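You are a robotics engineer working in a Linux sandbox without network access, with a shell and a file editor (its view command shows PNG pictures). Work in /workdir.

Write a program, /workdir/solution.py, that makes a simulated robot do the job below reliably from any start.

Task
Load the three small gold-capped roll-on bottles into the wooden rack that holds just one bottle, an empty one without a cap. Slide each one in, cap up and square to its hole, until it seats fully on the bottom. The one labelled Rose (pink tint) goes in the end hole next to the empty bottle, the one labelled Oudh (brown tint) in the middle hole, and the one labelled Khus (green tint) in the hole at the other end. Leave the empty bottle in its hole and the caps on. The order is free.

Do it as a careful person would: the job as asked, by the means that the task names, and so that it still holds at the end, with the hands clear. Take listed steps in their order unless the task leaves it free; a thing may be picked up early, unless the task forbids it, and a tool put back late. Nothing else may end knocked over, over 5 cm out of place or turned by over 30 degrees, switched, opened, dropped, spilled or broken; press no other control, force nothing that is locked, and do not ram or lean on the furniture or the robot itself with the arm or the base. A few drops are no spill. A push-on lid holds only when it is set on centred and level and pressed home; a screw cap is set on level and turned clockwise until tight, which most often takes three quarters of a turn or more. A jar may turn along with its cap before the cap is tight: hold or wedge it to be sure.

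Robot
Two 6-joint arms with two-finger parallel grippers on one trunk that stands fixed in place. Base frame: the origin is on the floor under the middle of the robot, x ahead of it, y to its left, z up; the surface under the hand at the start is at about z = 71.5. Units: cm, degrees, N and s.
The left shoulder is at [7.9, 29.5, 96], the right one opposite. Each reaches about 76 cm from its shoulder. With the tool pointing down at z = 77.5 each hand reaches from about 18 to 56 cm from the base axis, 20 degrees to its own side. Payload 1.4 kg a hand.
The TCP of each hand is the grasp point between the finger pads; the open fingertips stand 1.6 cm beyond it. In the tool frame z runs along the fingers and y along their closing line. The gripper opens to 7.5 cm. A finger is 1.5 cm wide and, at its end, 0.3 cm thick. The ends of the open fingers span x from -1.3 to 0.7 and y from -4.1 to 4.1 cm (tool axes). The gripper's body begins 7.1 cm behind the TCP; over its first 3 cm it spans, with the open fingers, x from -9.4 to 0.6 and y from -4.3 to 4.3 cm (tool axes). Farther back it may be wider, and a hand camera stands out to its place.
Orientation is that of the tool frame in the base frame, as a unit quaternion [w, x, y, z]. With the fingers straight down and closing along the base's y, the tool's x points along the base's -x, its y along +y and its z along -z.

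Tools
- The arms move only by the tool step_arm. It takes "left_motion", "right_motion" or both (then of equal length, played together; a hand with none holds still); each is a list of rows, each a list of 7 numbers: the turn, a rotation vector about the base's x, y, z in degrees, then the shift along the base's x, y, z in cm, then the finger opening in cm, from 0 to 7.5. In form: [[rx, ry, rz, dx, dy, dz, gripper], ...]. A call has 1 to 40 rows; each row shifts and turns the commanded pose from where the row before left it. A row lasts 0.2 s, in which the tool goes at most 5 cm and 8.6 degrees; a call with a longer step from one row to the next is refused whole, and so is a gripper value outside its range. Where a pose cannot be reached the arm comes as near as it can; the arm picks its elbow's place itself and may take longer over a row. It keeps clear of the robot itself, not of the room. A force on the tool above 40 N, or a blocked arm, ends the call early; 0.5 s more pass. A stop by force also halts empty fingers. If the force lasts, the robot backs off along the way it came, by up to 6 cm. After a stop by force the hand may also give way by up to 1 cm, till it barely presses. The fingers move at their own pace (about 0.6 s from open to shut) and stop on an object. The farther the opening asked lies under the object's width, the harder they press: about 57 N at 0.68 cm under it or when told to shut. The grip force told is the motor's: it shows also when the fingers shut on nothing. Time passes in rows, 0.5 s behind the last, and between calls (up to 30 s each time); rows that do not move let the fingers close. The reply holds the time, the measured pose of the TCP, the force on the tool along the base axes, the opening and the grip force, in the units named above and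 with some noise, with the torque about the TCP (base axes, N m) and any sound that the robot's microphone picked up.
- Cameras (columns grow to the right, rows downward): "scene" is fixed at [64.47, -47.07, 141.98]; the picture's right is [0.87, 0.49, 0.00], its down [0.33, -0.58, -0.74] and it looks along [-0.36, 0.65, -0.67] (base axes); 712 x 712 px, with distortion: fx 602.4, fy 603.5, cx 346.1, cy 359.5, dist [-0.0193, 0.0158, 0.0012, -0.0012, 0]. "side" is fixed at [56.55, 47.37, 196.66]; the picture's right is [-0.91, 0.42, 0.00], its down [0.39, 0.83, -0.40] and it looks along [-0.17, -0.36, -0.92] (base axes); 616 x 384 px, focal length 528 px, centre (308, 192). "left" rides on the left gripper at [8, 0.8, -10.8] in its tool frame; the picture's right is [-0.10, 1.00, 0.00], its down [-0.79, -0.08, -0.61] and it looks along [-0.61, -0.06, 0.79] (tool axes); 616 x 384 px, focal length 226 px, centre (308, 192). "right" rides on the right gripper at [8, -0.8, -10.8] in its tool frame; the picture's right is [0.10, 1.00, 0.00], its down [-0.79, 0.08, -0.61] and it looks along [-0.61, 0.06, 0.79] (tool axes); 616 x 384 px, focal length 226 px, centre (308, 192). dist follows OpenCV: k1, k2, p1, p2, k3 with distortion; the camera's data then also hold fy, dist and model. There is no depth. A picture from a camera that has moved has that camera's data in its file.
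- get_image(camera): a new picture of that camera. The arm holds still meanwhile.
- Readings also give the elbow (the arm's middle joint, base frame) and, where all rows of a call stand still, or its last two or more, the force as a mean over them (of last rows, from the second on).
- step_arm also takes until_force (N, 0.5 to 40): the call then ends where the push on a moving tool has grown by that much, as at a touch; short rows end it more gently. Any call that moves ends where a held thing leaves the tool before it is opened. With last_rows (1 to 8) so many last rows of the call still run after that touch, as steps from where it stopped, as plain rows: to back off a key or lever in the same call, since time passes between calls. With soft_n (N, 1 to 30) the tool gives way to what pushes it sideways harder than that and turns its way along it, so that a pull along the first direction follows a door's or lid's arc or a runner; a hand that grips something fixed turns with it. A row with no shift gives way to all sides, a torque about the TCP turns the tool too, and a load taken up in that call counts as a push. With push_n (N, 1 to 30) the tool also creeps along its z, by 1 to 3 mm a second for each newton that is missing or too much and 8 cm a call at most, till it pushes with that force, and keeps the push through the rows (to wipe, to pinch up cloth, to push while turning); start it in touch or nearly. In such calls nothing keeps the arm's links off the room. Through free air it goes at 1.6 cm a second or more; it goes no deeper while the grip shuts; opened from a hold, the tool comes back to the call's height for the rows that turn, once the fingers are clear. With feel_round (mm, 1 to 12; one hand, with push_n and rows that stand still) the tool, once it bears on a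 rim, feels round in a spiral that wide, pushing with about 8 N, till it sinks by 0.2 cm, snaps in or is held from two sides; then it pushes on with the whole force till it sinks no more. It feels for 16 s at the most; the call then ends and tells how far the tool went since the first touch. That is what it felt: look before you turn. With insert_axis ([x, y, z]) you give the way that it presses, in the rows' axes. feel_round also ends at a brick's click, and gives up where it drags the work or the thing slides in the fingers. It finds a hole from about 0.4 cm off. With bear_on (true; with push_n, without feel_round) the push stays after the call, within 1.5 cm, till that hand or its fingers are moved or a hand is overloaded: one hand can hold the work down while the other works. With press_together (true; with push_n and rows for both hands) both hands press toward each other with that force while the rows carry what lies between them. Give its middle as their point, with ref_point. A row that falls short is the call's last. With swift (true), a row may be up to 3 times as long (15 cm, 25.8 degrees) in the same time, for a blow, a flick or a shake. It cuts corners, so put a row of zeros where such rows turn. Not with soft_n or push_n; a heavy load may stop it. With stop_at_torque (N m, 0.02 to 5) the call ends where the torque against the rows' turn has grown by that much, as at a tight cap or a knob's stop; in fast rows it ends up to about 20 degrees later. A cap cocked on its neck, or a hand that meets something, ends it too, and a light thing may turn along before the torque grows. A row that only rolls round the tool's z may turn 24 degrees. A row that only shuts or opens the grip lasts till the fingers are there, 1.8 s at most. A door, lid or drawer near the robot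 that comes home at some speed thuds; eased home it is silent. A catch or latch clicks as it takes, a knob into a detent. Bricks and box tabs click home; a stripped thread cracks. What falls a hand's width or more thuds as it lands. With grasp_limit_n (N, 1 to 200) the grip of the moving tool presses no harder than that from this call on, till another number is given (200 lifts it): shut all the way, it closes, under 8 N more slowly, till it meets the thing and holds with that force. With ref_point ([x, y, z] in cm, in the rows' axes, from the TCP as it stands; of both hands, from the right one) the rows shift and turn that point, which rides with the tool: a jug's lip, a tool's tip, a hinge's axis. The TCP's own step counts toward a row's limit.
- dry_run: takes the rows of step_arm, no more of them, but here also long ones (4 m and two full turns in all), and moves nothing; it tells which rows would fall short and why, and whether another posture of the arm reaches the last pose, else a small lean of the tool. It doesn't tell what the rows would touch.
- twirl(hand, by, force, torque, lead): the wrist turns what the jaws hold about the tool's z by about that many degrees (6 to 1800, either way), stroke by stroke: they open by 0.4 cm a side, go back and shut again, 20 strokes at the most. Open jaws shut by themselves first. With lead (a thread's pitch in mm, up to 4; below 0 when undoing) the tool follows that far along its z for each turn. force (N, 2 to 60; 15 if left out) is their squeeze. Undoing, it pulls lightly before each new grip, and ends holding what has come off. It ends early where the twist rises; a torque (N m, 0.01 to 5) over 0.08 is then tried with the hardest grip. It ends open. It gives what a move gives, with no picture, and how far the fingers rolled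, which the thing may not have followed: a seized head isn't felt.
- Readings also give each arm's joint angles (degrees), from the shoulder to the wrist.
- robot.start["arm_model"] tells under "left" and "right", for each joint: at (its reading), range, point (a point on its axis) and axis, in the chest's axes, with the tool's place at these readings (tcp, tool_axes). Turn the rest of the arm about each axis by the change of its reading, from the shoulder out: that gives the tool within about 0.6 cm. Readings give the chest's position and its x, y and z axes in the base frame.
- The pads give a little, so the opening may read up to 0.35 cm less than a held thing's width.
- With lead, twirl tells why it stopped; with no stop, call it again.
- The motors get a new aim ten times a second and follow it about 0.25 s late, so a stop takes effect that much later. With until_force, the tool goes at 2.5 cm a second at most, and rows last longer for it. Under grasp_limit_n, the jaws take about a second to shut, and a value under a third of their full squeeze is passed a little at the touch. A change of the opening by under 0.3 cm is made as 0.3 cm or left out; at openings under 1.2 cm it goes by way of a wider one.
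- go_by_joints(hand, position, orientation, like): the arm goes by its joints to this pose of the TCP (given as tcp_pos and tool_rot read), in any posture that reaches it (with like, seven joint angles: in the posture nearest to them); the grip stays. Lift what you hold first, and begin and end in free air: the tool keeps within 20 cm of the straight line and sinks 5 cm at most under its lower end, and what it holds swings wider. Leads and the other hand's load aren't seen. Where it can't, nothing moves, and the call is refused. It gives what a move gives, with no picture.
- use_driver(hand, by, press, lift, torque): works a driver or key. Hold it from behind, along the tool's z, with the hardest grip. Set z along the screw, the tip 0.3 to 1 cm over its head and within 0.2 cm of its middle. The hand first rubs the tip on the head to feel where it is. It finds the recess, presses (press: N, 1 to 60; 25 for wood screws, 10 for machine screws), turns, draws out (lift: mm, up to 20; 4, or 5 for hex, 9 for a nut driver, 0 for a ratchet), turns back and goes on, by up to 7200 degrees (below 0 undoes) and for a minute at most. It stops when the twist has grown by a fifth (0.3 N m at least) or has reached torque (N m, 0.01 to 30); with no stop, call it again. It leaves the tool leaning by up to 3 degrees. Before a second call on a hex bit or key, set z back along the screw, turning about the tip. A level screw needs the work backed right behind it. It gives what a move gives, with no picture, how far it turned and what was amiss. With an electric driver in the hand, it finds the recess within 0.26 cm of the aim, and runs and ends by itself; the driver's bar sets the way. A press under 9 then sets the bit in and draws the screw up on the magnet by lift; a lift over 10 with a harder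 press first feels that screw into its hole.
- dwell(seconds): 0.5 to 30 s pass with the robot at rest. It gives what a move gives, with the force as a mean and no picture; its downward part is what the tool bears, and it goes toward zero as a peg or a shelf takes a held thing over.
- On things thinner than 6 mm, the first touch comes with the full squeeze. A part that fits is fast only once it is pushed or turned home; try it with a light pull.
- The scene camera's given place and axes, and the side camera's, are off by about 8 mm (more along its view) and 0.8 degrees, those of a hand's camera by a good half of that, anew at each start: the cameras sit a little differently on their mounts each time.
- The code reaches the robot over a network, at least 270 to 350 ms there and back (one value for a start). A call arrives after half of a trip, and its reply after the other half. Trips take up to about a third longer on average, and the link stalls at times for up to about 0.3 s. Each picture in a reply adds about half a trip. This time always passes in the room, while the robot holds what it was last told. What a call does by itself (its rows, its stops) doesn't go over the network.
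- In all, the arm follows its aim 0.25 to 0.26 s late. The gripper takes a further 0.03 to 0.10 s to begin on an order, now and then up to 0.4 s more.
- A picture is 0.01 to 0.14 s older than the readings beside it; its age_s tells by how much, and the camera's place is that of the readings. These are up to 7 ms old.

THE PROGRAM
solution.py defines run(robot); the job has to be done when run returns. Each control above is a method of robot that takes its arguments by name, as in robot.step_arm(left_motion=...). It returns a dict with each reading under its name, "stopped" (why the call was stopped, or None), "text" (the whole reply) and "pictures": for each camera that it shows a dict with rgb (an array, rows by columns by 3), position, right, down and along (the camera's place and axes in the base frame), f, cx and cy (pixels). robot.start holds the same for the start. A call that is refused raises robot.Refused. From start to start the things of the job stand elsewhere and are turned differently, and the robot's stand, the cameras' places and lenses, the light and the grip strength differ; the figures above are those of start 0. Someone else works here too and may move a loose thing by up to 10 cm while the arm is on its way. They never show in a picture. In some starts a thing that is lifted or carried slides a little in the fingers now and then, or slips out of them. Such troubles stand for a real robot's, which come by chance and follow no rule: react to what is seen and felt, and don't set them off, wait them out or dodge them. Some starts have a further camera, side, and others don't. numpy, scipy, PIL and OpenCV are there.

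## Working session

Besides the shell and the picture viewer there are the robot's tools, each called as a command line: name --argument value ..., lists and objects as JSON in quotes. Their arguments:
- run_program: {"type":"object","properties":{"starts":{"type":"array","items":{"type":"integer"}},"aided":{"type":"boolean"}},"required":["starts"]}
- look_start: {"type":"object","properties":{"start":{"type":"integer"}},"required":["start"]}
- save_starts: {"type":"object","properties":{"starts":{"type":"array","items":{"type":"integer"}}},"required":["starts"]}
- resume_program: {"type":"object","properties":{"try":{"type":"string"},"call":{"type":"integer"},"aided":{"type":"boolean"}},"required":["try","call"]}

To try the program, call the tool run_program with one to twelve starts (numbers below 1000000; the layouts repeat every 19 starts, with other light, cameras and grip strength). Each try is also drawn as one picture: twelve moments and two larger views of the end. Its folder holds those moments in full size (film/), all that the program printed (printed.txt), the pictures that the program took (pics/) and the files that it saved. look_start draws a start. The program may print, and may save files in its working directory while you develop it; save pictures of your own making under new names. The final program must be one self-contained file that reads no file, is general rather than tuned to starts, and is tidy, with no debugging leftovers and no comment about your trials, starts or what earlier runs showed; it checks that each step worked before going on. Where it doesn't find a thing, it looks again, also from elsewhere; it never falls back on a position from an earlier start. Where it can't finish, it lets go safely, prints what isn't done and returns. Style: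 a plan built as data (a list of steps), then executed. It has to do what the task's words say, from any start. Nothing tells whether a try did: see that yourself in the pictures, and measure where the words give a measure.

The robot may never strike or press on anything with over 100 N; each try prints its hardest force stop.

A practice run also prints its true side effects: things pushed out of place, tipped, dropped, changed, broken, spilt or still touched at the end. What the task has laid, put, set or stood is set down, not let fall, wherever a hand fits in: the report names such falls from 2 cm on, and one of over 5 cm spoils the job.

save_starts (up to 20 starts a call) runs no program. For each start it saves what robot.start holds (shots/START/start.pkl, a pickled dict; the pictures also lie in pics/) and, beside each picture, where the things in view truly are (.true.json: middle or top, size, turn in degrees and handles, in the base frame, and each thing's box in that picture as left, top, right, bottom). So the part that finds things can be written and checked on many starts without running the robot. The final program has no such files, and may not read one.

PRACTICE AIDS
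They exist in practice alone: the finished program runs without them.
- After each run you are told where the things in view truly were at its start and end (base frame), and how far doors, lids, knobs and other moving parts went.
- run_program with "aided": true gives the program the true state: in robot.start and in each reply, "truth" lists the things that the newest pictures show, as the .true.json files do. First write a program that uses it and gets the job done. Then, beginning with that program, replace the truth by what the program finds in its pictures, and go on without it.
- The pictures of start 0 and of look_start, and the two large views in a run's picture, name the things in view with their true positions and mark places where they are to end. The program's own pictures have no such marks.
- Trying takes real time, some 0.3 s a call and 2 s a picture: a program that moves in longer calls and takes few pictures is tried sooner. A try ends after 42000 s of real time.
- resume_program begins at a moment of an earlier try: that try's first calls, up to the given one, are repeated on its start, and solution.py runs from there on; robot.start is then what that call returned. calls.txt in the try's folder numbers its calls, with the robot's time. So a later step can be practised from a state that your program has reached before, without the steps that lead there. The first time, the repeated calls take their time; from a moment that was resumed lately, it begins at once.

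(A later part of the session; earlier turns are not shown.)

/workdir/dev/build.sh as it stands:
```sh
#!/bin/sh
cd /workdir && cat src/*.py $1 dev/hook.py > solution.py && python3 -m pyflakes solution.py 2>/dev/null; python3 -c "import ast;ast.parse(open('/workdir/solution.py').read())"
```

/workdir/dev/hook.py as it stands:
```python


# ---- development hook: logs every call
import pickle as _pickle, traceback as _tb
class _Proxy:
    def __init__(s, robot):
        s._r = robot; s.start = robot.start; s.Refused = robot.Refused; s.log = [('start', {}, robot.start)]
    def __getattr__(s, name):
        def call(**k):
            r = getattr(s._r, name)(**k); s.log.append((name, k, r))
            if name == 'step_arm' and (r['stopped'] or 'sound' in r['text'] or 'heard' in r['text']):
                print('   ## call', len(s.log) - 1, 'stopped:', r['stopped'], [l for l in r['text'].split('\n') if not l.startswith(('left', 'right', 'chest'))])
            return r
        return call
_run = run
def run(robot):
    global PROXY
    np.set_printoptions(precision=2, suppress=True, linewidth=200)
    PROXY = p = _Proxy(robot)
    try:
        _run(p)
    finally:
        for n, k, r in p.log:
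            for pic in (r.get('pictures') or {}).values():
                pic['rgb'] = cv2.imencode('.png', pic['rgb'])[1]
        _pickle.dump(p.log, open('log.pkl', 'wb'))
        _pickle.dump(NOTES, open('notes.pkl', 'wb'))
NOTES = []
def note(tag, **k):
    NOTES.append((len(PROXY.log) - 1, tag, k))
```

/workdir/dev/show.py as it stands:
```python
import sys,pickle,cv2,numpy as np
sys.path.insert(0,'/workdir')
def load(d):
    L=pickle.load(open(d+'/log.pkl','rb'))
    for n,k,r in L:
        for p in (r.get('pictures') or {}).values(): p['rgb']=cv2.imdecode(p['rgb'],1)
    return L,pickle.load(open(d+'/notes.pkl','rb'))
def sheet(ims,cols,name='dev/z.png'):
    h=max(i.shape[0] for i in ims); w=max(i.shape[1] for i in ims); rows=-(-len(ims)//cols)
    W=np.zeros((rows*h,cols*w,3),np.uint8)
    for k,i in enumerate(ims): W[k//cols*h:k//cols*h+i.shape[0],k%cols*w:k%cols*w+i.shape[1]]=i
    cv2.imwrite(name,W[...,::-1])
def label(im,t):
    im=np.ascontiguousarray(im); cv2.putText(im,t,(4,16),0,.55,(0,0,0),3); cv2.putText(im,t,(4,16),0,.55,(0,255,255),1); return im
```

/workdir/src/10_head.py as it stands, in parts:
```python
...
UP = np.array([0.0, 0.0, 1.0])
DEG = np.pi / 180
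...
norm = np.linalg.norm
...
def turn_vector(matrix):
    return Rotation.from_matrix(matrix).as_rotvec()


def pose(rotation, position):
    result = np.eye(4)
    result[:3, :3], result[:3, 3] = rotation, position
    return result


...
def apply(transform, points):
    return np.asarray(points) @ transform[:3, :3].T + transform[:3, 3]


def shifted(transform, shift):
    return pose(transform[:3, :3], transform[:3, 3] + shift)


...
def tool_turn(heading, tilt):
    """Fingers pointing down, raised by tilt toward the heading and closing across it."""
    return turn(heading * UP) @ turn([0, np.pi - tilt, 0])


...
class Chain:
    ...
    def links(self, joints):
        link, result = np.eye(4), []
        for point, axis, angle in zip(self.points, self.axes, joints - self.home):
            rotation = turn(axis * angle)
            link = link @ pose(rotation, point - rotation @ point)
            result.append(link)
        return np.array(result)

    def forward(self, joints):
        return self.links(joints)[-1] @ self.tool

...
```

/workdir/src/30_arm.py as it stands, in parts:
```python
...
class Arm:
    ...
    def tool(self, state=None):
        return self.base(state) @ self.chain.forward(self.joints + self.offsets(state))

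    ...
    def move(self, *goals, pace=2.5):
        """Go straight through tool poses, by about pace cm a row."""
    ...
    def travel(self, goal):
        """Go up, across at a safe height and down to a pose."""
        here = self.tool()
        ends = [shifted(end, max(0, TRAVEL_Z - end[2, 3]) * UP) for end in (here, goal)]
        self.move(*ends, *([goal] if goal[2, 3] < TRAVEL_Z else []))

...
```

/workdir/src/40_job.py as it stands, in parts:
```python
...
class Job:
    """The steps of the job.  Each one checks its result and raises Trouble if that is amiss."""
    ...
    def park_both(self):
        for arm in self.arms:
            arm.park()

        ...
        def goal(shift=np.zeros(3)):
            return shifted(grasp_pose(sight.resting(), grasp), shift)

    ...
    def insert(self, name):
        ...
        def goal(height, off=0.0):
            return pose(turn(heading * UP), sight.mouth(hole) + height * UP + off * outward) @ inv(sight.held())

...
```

View /workdir/dev/z2.png

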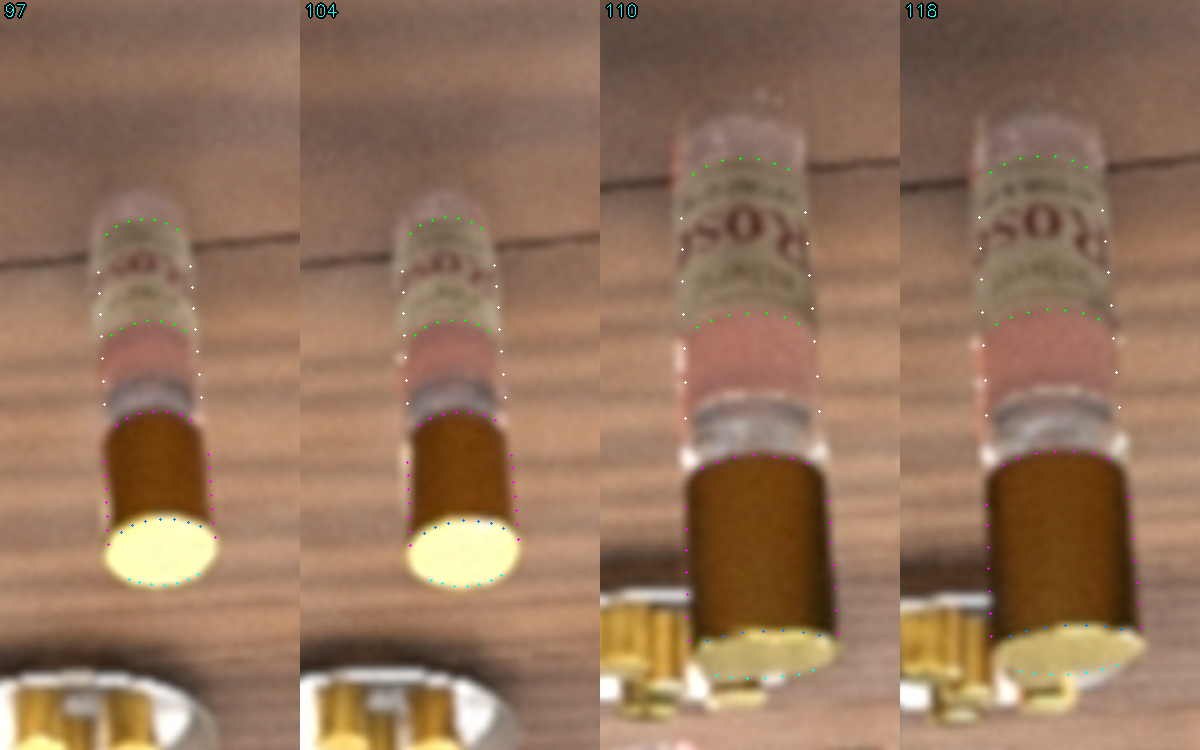

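View /workdir/runs/008_start4/film.png

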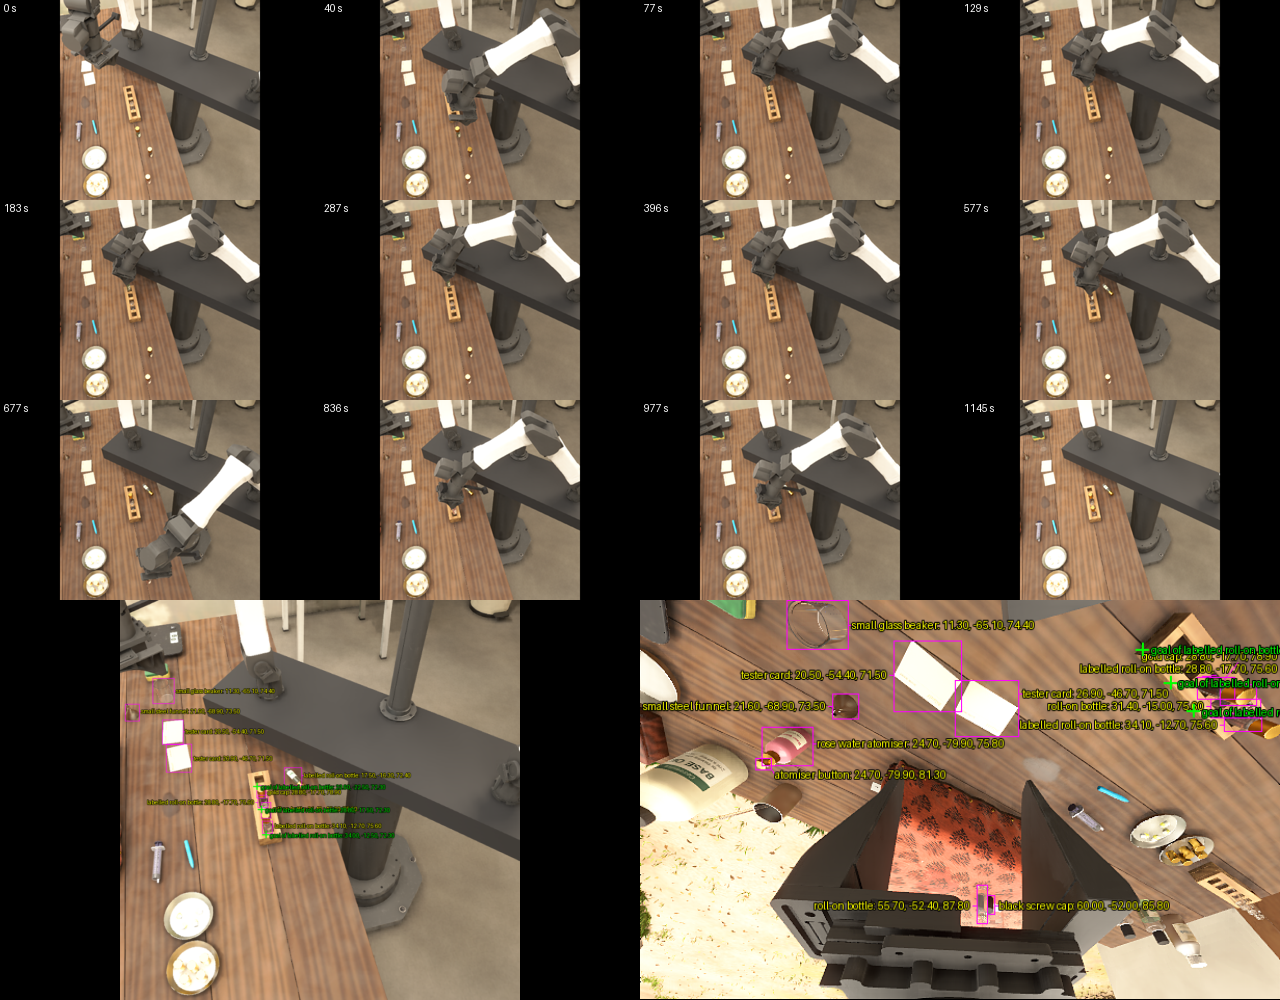

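```bash
cd /workdir && cat > dev/p5.py <<'E'


def run(robot):
    job = Job(robot); job.park_both(); arm = job.arms[0]
    print("elbow", [(e, round(norm(apply(arm.chain.links(np.array([0,30,e,0,90,0])*DEG)[2], arm.chain.points[3]) - arm.chain.points[1]),2)) for e in (2,6,10,14,18,22,26)])
    start = pose(tool_turn(-60*DEG, 30*DEG), [34, -15, 92]); arm.travel(start)
    def dry(goal):
        last = arm.chain.forward(arm.aim); rows = []
        for g in (shifted(goal, (95-goal[2,3])*UP), goal):
            rows.append([*(turn_vector(g[:3,:3] @ last[:3,:3].T)/DEG).tolist(), *(g-last)[:3,3].tolist(), 2.0]); last = g
        return robot.dry_run(left_motion=rows)
    r = dry(pose(tool_turn(-60*DEG, 30*DEG), [22, -23, 78.9])); print({k: v for k, v in r.items() if k != 'pictures'})
    r = dry(pose(tool_turn(-60*DEG, 30*DEG), [30, -23, 78.9])); print({k: v for k, v in r.items() if k != 'pictures'}); ok = r['text']
    for heading, tilt, y, z in ((-60,30,-23,78.9),(-75,30,-23,78.9),(-90,30,-23,78.9),(-30,30,-10,78.9),(0,30,0,78.9),(-45,50,-10,78.9),(-30,30,-10,85),(-30,10,-10,85),(-30,0,-10,73.4)):
        lo, hi = 14, 36
        for _ in range(6):
            x = (lo+hi)/2; t = dry(pose(tool_turn(heading*DEG, tilt*DEG), [x, y, z]))['text']
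            if 'short' in t and 'no row' not in t.lower() and t[:25] != ok[:25]: lo = x
            else: hi = x
        print(heading, tilt, y, z, 'x', round(hi,1), 'camera', apply(pose(tool_turn(heading*DEG, tilt*DEG), [hi, y, z]), arm.camera[:3,3]))
    for _ in range(2):
        aim = arm.chain.forward(arm.aim); q = np.roll(Rotation.from_matrix(aim[:3,:3]).as_quat(), 1)
        like = np.insert(arm.aim/DEG, 2, 0)
        print('before', arm.joints/DEG, aim[:3,3])
        r = robot.go_by_joints(hand='left', position=aim[:3,3].tolist(), orientation=q.tolist(), like=like.tolist())
        print(r['text'])
        arm.move(shifted(arm.tool(), [3,0,-2]))
E
dev/build.sh dev/p5.py
```

```text
(no output)
```

run_program --starts '[4]' --aided true

```text
start 4: the program ran to its end; ended at 36 s after 63 calls; force stops 0; side effects: none; picture: runs/009_start4/film.png
truly, at the start (base frame, cm): labelled roll-on bottle middle [55.2, 8.5, 74.8], turned -135.0 degrees; first sales rack hole top [34.1, -12.6, 72.3], turned -135.0 degrees; labelled roll-on bottle middle [46.0, 3.5, 74.8], turned -135.0 degrees; third sales rack hole top [29.0, -17.7, 72.3], turned -135.0 degrees; labelled roll-on bottle middle [41.0, -5.7, 74.8], turned -135.0 degrees; fifth sales rack hole top [23.9, -22.8, 72.3], turned -135.0 degrees; roll-on bottle middle [31.5, -15.1, 75.6], turned -135.0 degrees; sales rack middle [29.0, -17.7, 73.0], turned -135.0 degrees; gold cap middle [41.0, -5.7, 78.1], turned -135.0 degrees; felt pen middle [47.7, -25.0, 71.9], turned -37.0 degrees; syringe plunger middle [52.1, -30.4, 72.4], slid to -0.0 (shut 0.0, open 5.8); syringe middle [53.5, -29.3, 72.4], turned -141.0 degrees; gold cap middle [46.0, 3.5, 78.1], turned -135.0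 degrees; tester card middle [26.9, -46.7, 71.5], turned -131.0 degrees; roller plug middle [57.0, -14.5, 72.5], turned 62.0 degrees; roll-on bottle middle [55.7, -52.4, 87.8], turned -115.0 degrees
truly, at the end (base frame, cm): labelled roll-on bottle middle [55.2, 8.5, 74.8], turned -135.0 degrees; first sales rack hole top [34.1, -12.6, 72.3], turned -135.0 degrees; labelled roll-on bottle middle [46.0, 3.5, 74.8], turned -135.0 degrees; third sales rack hole top [29.0, -17.7, 72.3], turned -135.0 degrees; labelled roll-on bottle middle [41.0, -5.7, 74.8], turned -135.0 degrees; fifth sales rack hole top [23.9, -22.8, 72.3], turned -135.0 degrees; roll-on bottle middle [31.5, -15.1, 75.6], turned -135.0 degrees; gold cap middle [41.0, -5.7, 78.1], turned -135.0 degrees; sales rack middle [29.0, -17.7, 73.0], turned -135.0 degrees; felt pen middle [47.7, -25.0, 71.9], turned -37.0 degrees; gold cap middle [46.0, 3.5, 78.1], turned -135.0 degrees; roller plug middle [57.0, -14.5, 72.5], turned 62.0 degrees; steel plug dish middle [58.7, -15.6, 72.3], turned -135.0 degrees; roller plug middle [59.2, -13.6, 72.5], turned -5.0 degrees; syringe plunger middle [52.1, -30.4, 72.4], slid to -0.0 (shut 0.0, open 5.8); syringe middle [53.5, -29.3, 72.4], turned -141.0 degrees
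truly, parts that move: syringe plunger slides from 0 (shut) to 58 (open) mm: -0 at the start, -0 to -0 on the way, -0 at the end
5, 5.5, 0.1], 'yaw': -140.0, 'tilt': 0, 'foot_top_z': [71.5, 71.6]}, {'name': 'roller plug', 'centre': [57.0, -14.5, 72.5], 'size': [1.2, 1.2, 1.6], 'yaw': 62.0, 'tilt': 80, 'foot_top_z': [71.6, 73.4]}, {'name': 'syringe plunger', 'centre': [52.1, -30.4, 72.4], 'handles': [[49.2, -32.8, 72.4]], 'moves': 'slides', 'axis': [-0.78, -0.63, 0.01], 'now': -0.0, 'shut_open': [0.0, 5.8]}, {'name': 'syringe', 'centre': [53.5, -29.3, 72.4], 'size': [1.8, 2.9, 8.6], 'yaw': -141.0, 'tilt': 90, 'foot_top_z': [71.4, 73.3]}]}
-60 30 -23 78.9 x 14.3 camera [  8.82 -12.02  84.2 ]
-75 30 -23 78.9 x 14.3 camera [ 11.85 -10.96  84.2 ]
-90 30 -23 78.9 x 14.3 camera [ 15.05 -10.73  84.2 ]
-30 30 -10 78.9 x 14.3 camera [ 4.07 -3.25 84.2 ]
0 30 0 78.9 x 14.3 camera [ 2.07  0.71 84.2 ]
-45 50 -10 78.9 x 14.3 camera [ 5.41 -0.06 79.68]
-30 30 -10 85 x 14.3 camera [ 4.07 -3.25 90.3 ]
-30 10 -10 85 x 14.3 camera [ 6.28 -4.53 94.18]
-30 0 -10 73.4 x 14.3 camera [ 7.79 -5.4  84.13]
before [57.91 41.69 63.53 44.94 88.8  -1.8 ] [ 33.74 -15.12  91.69]
t: 31.6
left_tcp_pos: [33.91, -15.06, 92.03]
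left_tool_rot: [0.222, 0.484, 0.836, -0.131]
left_contact_force: [-0.6, 1.0, 0.3]
left_torque: [-0.03, -0.04, 0.04]
left_grip_width: 7.51
left_grasp_force: 0.1
left_joint angles: [58.0, 42.0, 0.0, 63.1, 45.1, 88.8, -1.8]
left_elbow: [16.41, 13.32, 115.57]
right_tcp_pos: [23.11, -47.32, 99.43]
right_tool_rot: [0.0, 0.149, 0.989, -0.003]
right_contact_force: [0.4, 1.1, -1.2]
right_torque: [0.02, 0.03, -0.08]
right_grip_width: 7.51
right_grasp_force: 0.0
right_joint angles: [-41.0, 2.2, 0.0, 99.2, 78.4, 90.2, -23.9]
right_elbow: [8.29, -32.01, 122.39]
chest position: [-0.0, -0.0, 96.01]
chest axes: [[1.0, 0.0, 0.0], [0.0, 1.0, 0.0], [0.0, 0.0, 1.0]]
before [55.02 46.5  59.64 43.74 87.49 -4.2 ] [ 37.34 -15.07  89.83]
t: 34.0
left_tcp_pos: [36.97, -14.98, 90.16]
left_tool_rot: [0.226, 0.482, 0.837, -0.13]
left_contact_force: [-3.4, 4.3, -0.3]
left_torque: [0.03, 0.0, 0.07]
left_grip_width: 7.51
left_grasp_force: 0.0
left_joint angles: [55.0, 46.5, 0.0, 59.6, 43.7, 87.5, -4.2]
left_elbow: [18.11, 12.72, 114.2]
right_tcp_pos: [23.12, -47.32, 99.4]
right_tool_rot: [0.0, 0.149, 0.989, -0.003]
right_contact_force: [-0.7, 1.5, -1.0]
right_torque: [0.02, -0.01, -0.06]
right_grip_width: 7.51
right_grasp_force: 0.1
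right_joint angles: [-41.0, 2.2, 0.0, 99.2, 78.4, 90.2, -23.9]
right_elbow: [8.29, -32.01, 122.39]
chest position: [-0.0, -0.0, 96.01]
chest axes: [[1.0, 0.0, 0.0], [0.0, 1.0, 0.0], [0.0, 0.0, 1.0]]
```

```bash
cd /workdir && head -3 runs/009_start4/printed.txt | cut -c1-700; python3 - <<'E'
import sys; sys.path.insert(0,'/workdir/dev')
from show import *
L,N=load('runs/009_start4')
for n,k,r in L:
    if n=='dry_run': print(r['text'][:260].replace('\n',' | '))
E
```

```text
elbow [(2, np.float64(51.43)), (6, np.float64(51.59)), (10, np.float64(51.69)), (14, np.float64(51.72)), (18, np.float64(51.69)), (22, np.float64(51.59)), (26, np.float64(51.44))]
{'stopped': None, 'text': "left hand would fall short: row 2 (row 2: the arm would meet the robot's body; short by 4.5 cm and 0.0 degrees; no clear posture reaches the last pose from here; it does with the tool turned by [-13.0, 22.0, -15.0] degrees about the base axes)", 'left hand would fall short': "row 2 (row 2: the arm would meet the robot's body; short by 4.5 cm and 0.0 degrees; no clear posture reaches the last pose from here; it does with the tool turned by [-13.0, 22.0, -15.0] degrees about the base axes)", 'truth': [{'name': 'labelled roll-on bottle', 'centre': [55.2, 8.5, 74.8], 'size': [1.8, 1.8, 6.6], 'yaw': -135.0, 'tilt': 0, 'foot_top_z': [71.5, 78.1]}, {'name': 'first sales r
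{'stopped': None, 'text': "left hand would fall short: row 1 (row 1: the arm can't take that pose from this posture; short by 1.8 cm and 0.0 degrees; another posture of the arm reaches the last pose)", 'left hand would fall short': "row 1 (row 1: the arm can't take that pose from this posture; short by 1.8 cm and 0.0 degrees; another posture of the arm reaches the last pose)", 'truth': [{'name': 'labelled roll-on bottle', 'centre': [55.2, 8.5, 74.8], 'size': [1.8, 1.8, 6.6], 'yaw': -135.0, 'tilt': 0, 'foot_top_z': [71.5, 78.1]}, {'name': 'first sales rack hole', 'top': [34.1, -12.6, 72.3], 'size': [2.2, 2.2], 'yaw': -135.0}, {'name': 'labelled roll-on bottle', 'centre': [46.0, 3.5, 74.8], 's
left hand would fall short: row 2 (row 2: the arm would meet the robot's body; short by 4.5 cm and 0.0 degrees; no clear posture reaches the last pose from here; it does with the tool turned by [-13.0, 22.0, -15.0] degrees about the base axes)
left hand would fall short: row 1 (row 1: the arm can't take that pose from this posture; short by 1.8 cm and 0.0 degrees; another posture of the arm reaches the last pose)
every row is in reach
left hand would fall short: row 2 (row 2: the arm would meet the robot's body; short by 8.9 cm and 0.0 degrees; no clear posture reaches the last pose from here)
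left hand would fall short: row 2 (row 2: the arm would meet the robot's body; short by 8.9 cm and 0.0 degrees; no clear posture reaches the last pose from here)
left hand would fall short: row 2 (row 2: the arm would meet the other arm; short by 12.8 cm and 0.0 degrees; no clear posture reaches the last pose from here)
left hand would fall short: row 2 (row 2: the arm would meet the other arm; short by 14.5 cm and 0.0 degrees; no clear posture reaches the last pose from here)
left hand would fall short: row 2 (row 2: the arm would meet the other arm; short by 15.2 cm and 0.0 degrees; no clear posture reaches the last pose from here)
every row is in reach
left hand would fall short: row 2 (row 2: the arm would meet the robot's body; short by 8.9 cm and 0.0 degrees; no clear posture reaches the last pose from here)
left hand would fall short: row 2 (row 2: the arm would meet the other arm; short by 10.6 cm and 0.0 degrees; no clear posture reaches the last pose from here)
left hand would fall short: row 2 (row 2: the arm would meet the other arm; short by 14.6 cm and 0.0 degrees; no clear posture reaches the last pose from here)
left hand would fall short: row 1, 2 (row 1: the arm would meet the other arm; short by 0.6 cm and 0.0 degrees; no clear posture reaches the last pose from here)
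left hand would fall short: row 1, 2 (row 1: the arm would meet the other arm; short by 0.9 cm and 1.0 degrees; no clear posture reaches the last pose from here)
every row is in reach
left hand would fall short: row 2 (row 2: the arm would meet the robot's body; short by 8.9 cm and 0.0 degrees; no clear posture reaches the last pose from here)
left hand would fall short: row 2 (row 2: the arm would meet the other arm; short by 10.9 cm and 0.0 degrees; no clear posture reaches the last pose from here)
left hand would fall short: row 2 (row 2: the arm would meet the other arm; short by 14.6 cm and 0.0 degrees; no clear posture reaches the last pose from here)
left hand would fall short: row 1, 2 (row 1: the arm would meet the other arm; short by 0.8 cm and 1.0 degrees; no clear posture reaches the last pose from here)
left hand would fall short: row 1, 2 (row 1: the arm would meet the other arm; short by 0.9 cm and 1.0 degrees; no clear posture reaches the last pose from here)
left hand would fall short: row 2 (row 2: the arm would meet the robot's body; short by 2.5 cm and 0.0 degrees; no clear posture reaches the last pose from here; it does with the tool turned by [7.0, 13.0, 0.0] degrees about the base axes)
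left hand would fall short: row 2 (row 2: the arm would meet the robot's body; short by 6.4 cm and 0.0 degrees; no clear posture reaches the last pose from here)
left hand would fall short: row 2 (row 2: the arm would meet the robot's body; short by 8.9 cm and 0.0 degrees; no clear posture reaches the last pose from here)
left hand would fall short: row 2 (row 2: the arm would meet the robot's body; short by 8.9 cm and 0.0 degrees; no clear posture reaches the last pose from here)
left hand would fall short: row 2 (row 2: the arm would meet the robot's body; short by 8.9 cm and 0.0 degrees; no clear posture reaches the last pose from here)
left hand would fall short: row 2 (row 2: the arm would meet the robot's body; short by 8.9 cm and 0.0 degrees; no clear posture reaches the last pose from here)
left hand would fall short: row 2 (row 2: the arm would meet the robot's body; short by 2.5 cm and 0.0 degrees; no clear posture reaches the last pose from here; it does with the tool turned by [0.0, 15.0, 0.0] degrees about the base axes)
left hand would fall short: row 2 (row 2: the arm would meet the robot's body; short by 2.9 cm and 0.0 degrees; no clear posture reaches the last pose from here; it does with the tool turned by [0.0, 15.0, 0.0] degrees about the base axes)
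left hand would fall short: row 2 (row 2: the arm would meet the robot's body; short by 7.7 cm and 0.0 degrees; no clear posture reaches the last pose from here)
left hand would fall short: row 2 (row 2: the arm would meet the robot's body; short by 8.9 cm and 0.0 degrees; no clear posture reaches the last pose from here)
left hand would fall short: row 2 (row 2: the arm would meet the robot's body; short by 8.9 cm and 0.0 degrees; no clear posture reaches the last pose from here)
left hand would fall short: row 2 (row 2: the arm would meet the robot's body; short by 8.9 cm and 0.0 degrees; no clear posture reaches the last pose from here)
left hand would fall short: row 2 (row 2: the arm would meet the robot's body; short by 7.3 cm and 0.0 degrees; no clear posture reaches the last pose from here; it does with the tool turned by [-12.0, -3.0, -8.0] degrees about the base axes)
left hand would fall short: row 2 (row 2: the arm would meet the robot's body; short by 7.7 cm and 0.0 degrees; no clear posture reaches the last pose from here)
left hand would fall short: row 2 (row 2: the arm would meet the robot's body; short by 8.8 cm and 0.0 degrees; no clear posture reaches the last pose from here)
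left hand would fall short: row 2 (row 2: the arm would meet the robot's body; short by 8.8 cm and 0.0 degrees; no clear posture reaches the last pose from here)
left hand would fall short: row 2 (row 2: the arm would meet the robot's body; short by 8.8 cm and 0.0 degrees; no clear posture reaches the last pose from here)
left hand would fall short: row 2 (row 2: the arm would meet the robot's body; short by 8.8 cm and 0.0 degrees; no clear posture reaches the last pose from here)
every row is in reach
left hand would fall short: row 2 (row 2: the arm would meet the robot's body; short by 0.3 cm and 0.0 degrees; no clear posture reaches the last pose from here; it does with the tool turned by [-11.0, 6.0, -7.0] degrees about the base axes)
left hand would fall short: row 2 (row 2: the arm would meet the robot's body; short by 2.8 cm and 0.0 degrees; no clear posture reaches the last pose from here)
left hand would fall short: row 2 (row 2: the arm would meet the robot's body; short by 2.8 cm and 0.0 degrees; no clear posture reaches the last pose from here)
left hand would fall short: row 2 (row 2: the arm would meet the robot's body; short by 2.8 cm and 0.0 degrees; no clear posture reaches the last pose from here)
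left hand would fall short: row 2 (row 2: the arm would meet the robot's body; short by 2.8 cm and 0.0 degrees; no clear posture reaches the last pose from here)
every row is in reach
every row is in reach
left hand would fall short: row 2 (row 2: the arm would meet the robot's body; short by 2.8 cm and 0.0 degrees; no clear posture reaches the last pose from here)
left hand would fall short: row 2 (row 2: the arm would meet the robot's body; short by 2.8 cm and 0.0 degrees; no clear posture reaches the last pose from here)
left hand would fall short: row 2 (row 2: the arm would meet the robot's body; short by 2.8 cm and 0.0 degrees; no clear posture reaches the last pose from here)
left hand would fall short: row 2 (row 2: the arm would meet the robot's body; short by 2.8 cm and 0.0 degrees; no clear posture reaches the last pose from here)
left hand would fall short: row 1, 2 (row 1: joint 4 at its end (1 is at the shoulder); short by 1.3 cm and 6.0 degrees; no clear posture reaches the last pose from here; it does with the tool turned by [-13.0, 7.0, 0.0] degrees about the base axes)
left hand would fall short: row 2 (row 2: the arm would meet the robot's body; short by 9.7 cm and 0.0 degrees; no clear posture reaches the last pose from here; it does with the tool turned by [-8.0, 29.0, 0.0] degrees about the base axes)
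left hand would fall short: row 2 (row 2: the arm would meet the robot's body; short by 14.3 cm and 0.0 degrees; no clear posture reaches the last pose from here)
left hand would fall short: row 2 (row 2: the arm would meet the robot's body; short by 14.3 cm and 0.0 degrees; no clear posture reaches the last pose from here)
left hand would fall short: row 2 (row 2: the arm would meet the robot's body; short by 14.3 cm and 0.0 degrees; no clear posture reaches the last pose from here)
left hand would fall short: row 2 (row 2: the arm would meet the robot's body; short by 14.3 cm and 0.0 degrees; no clear posture reaches the last pose from here)
```

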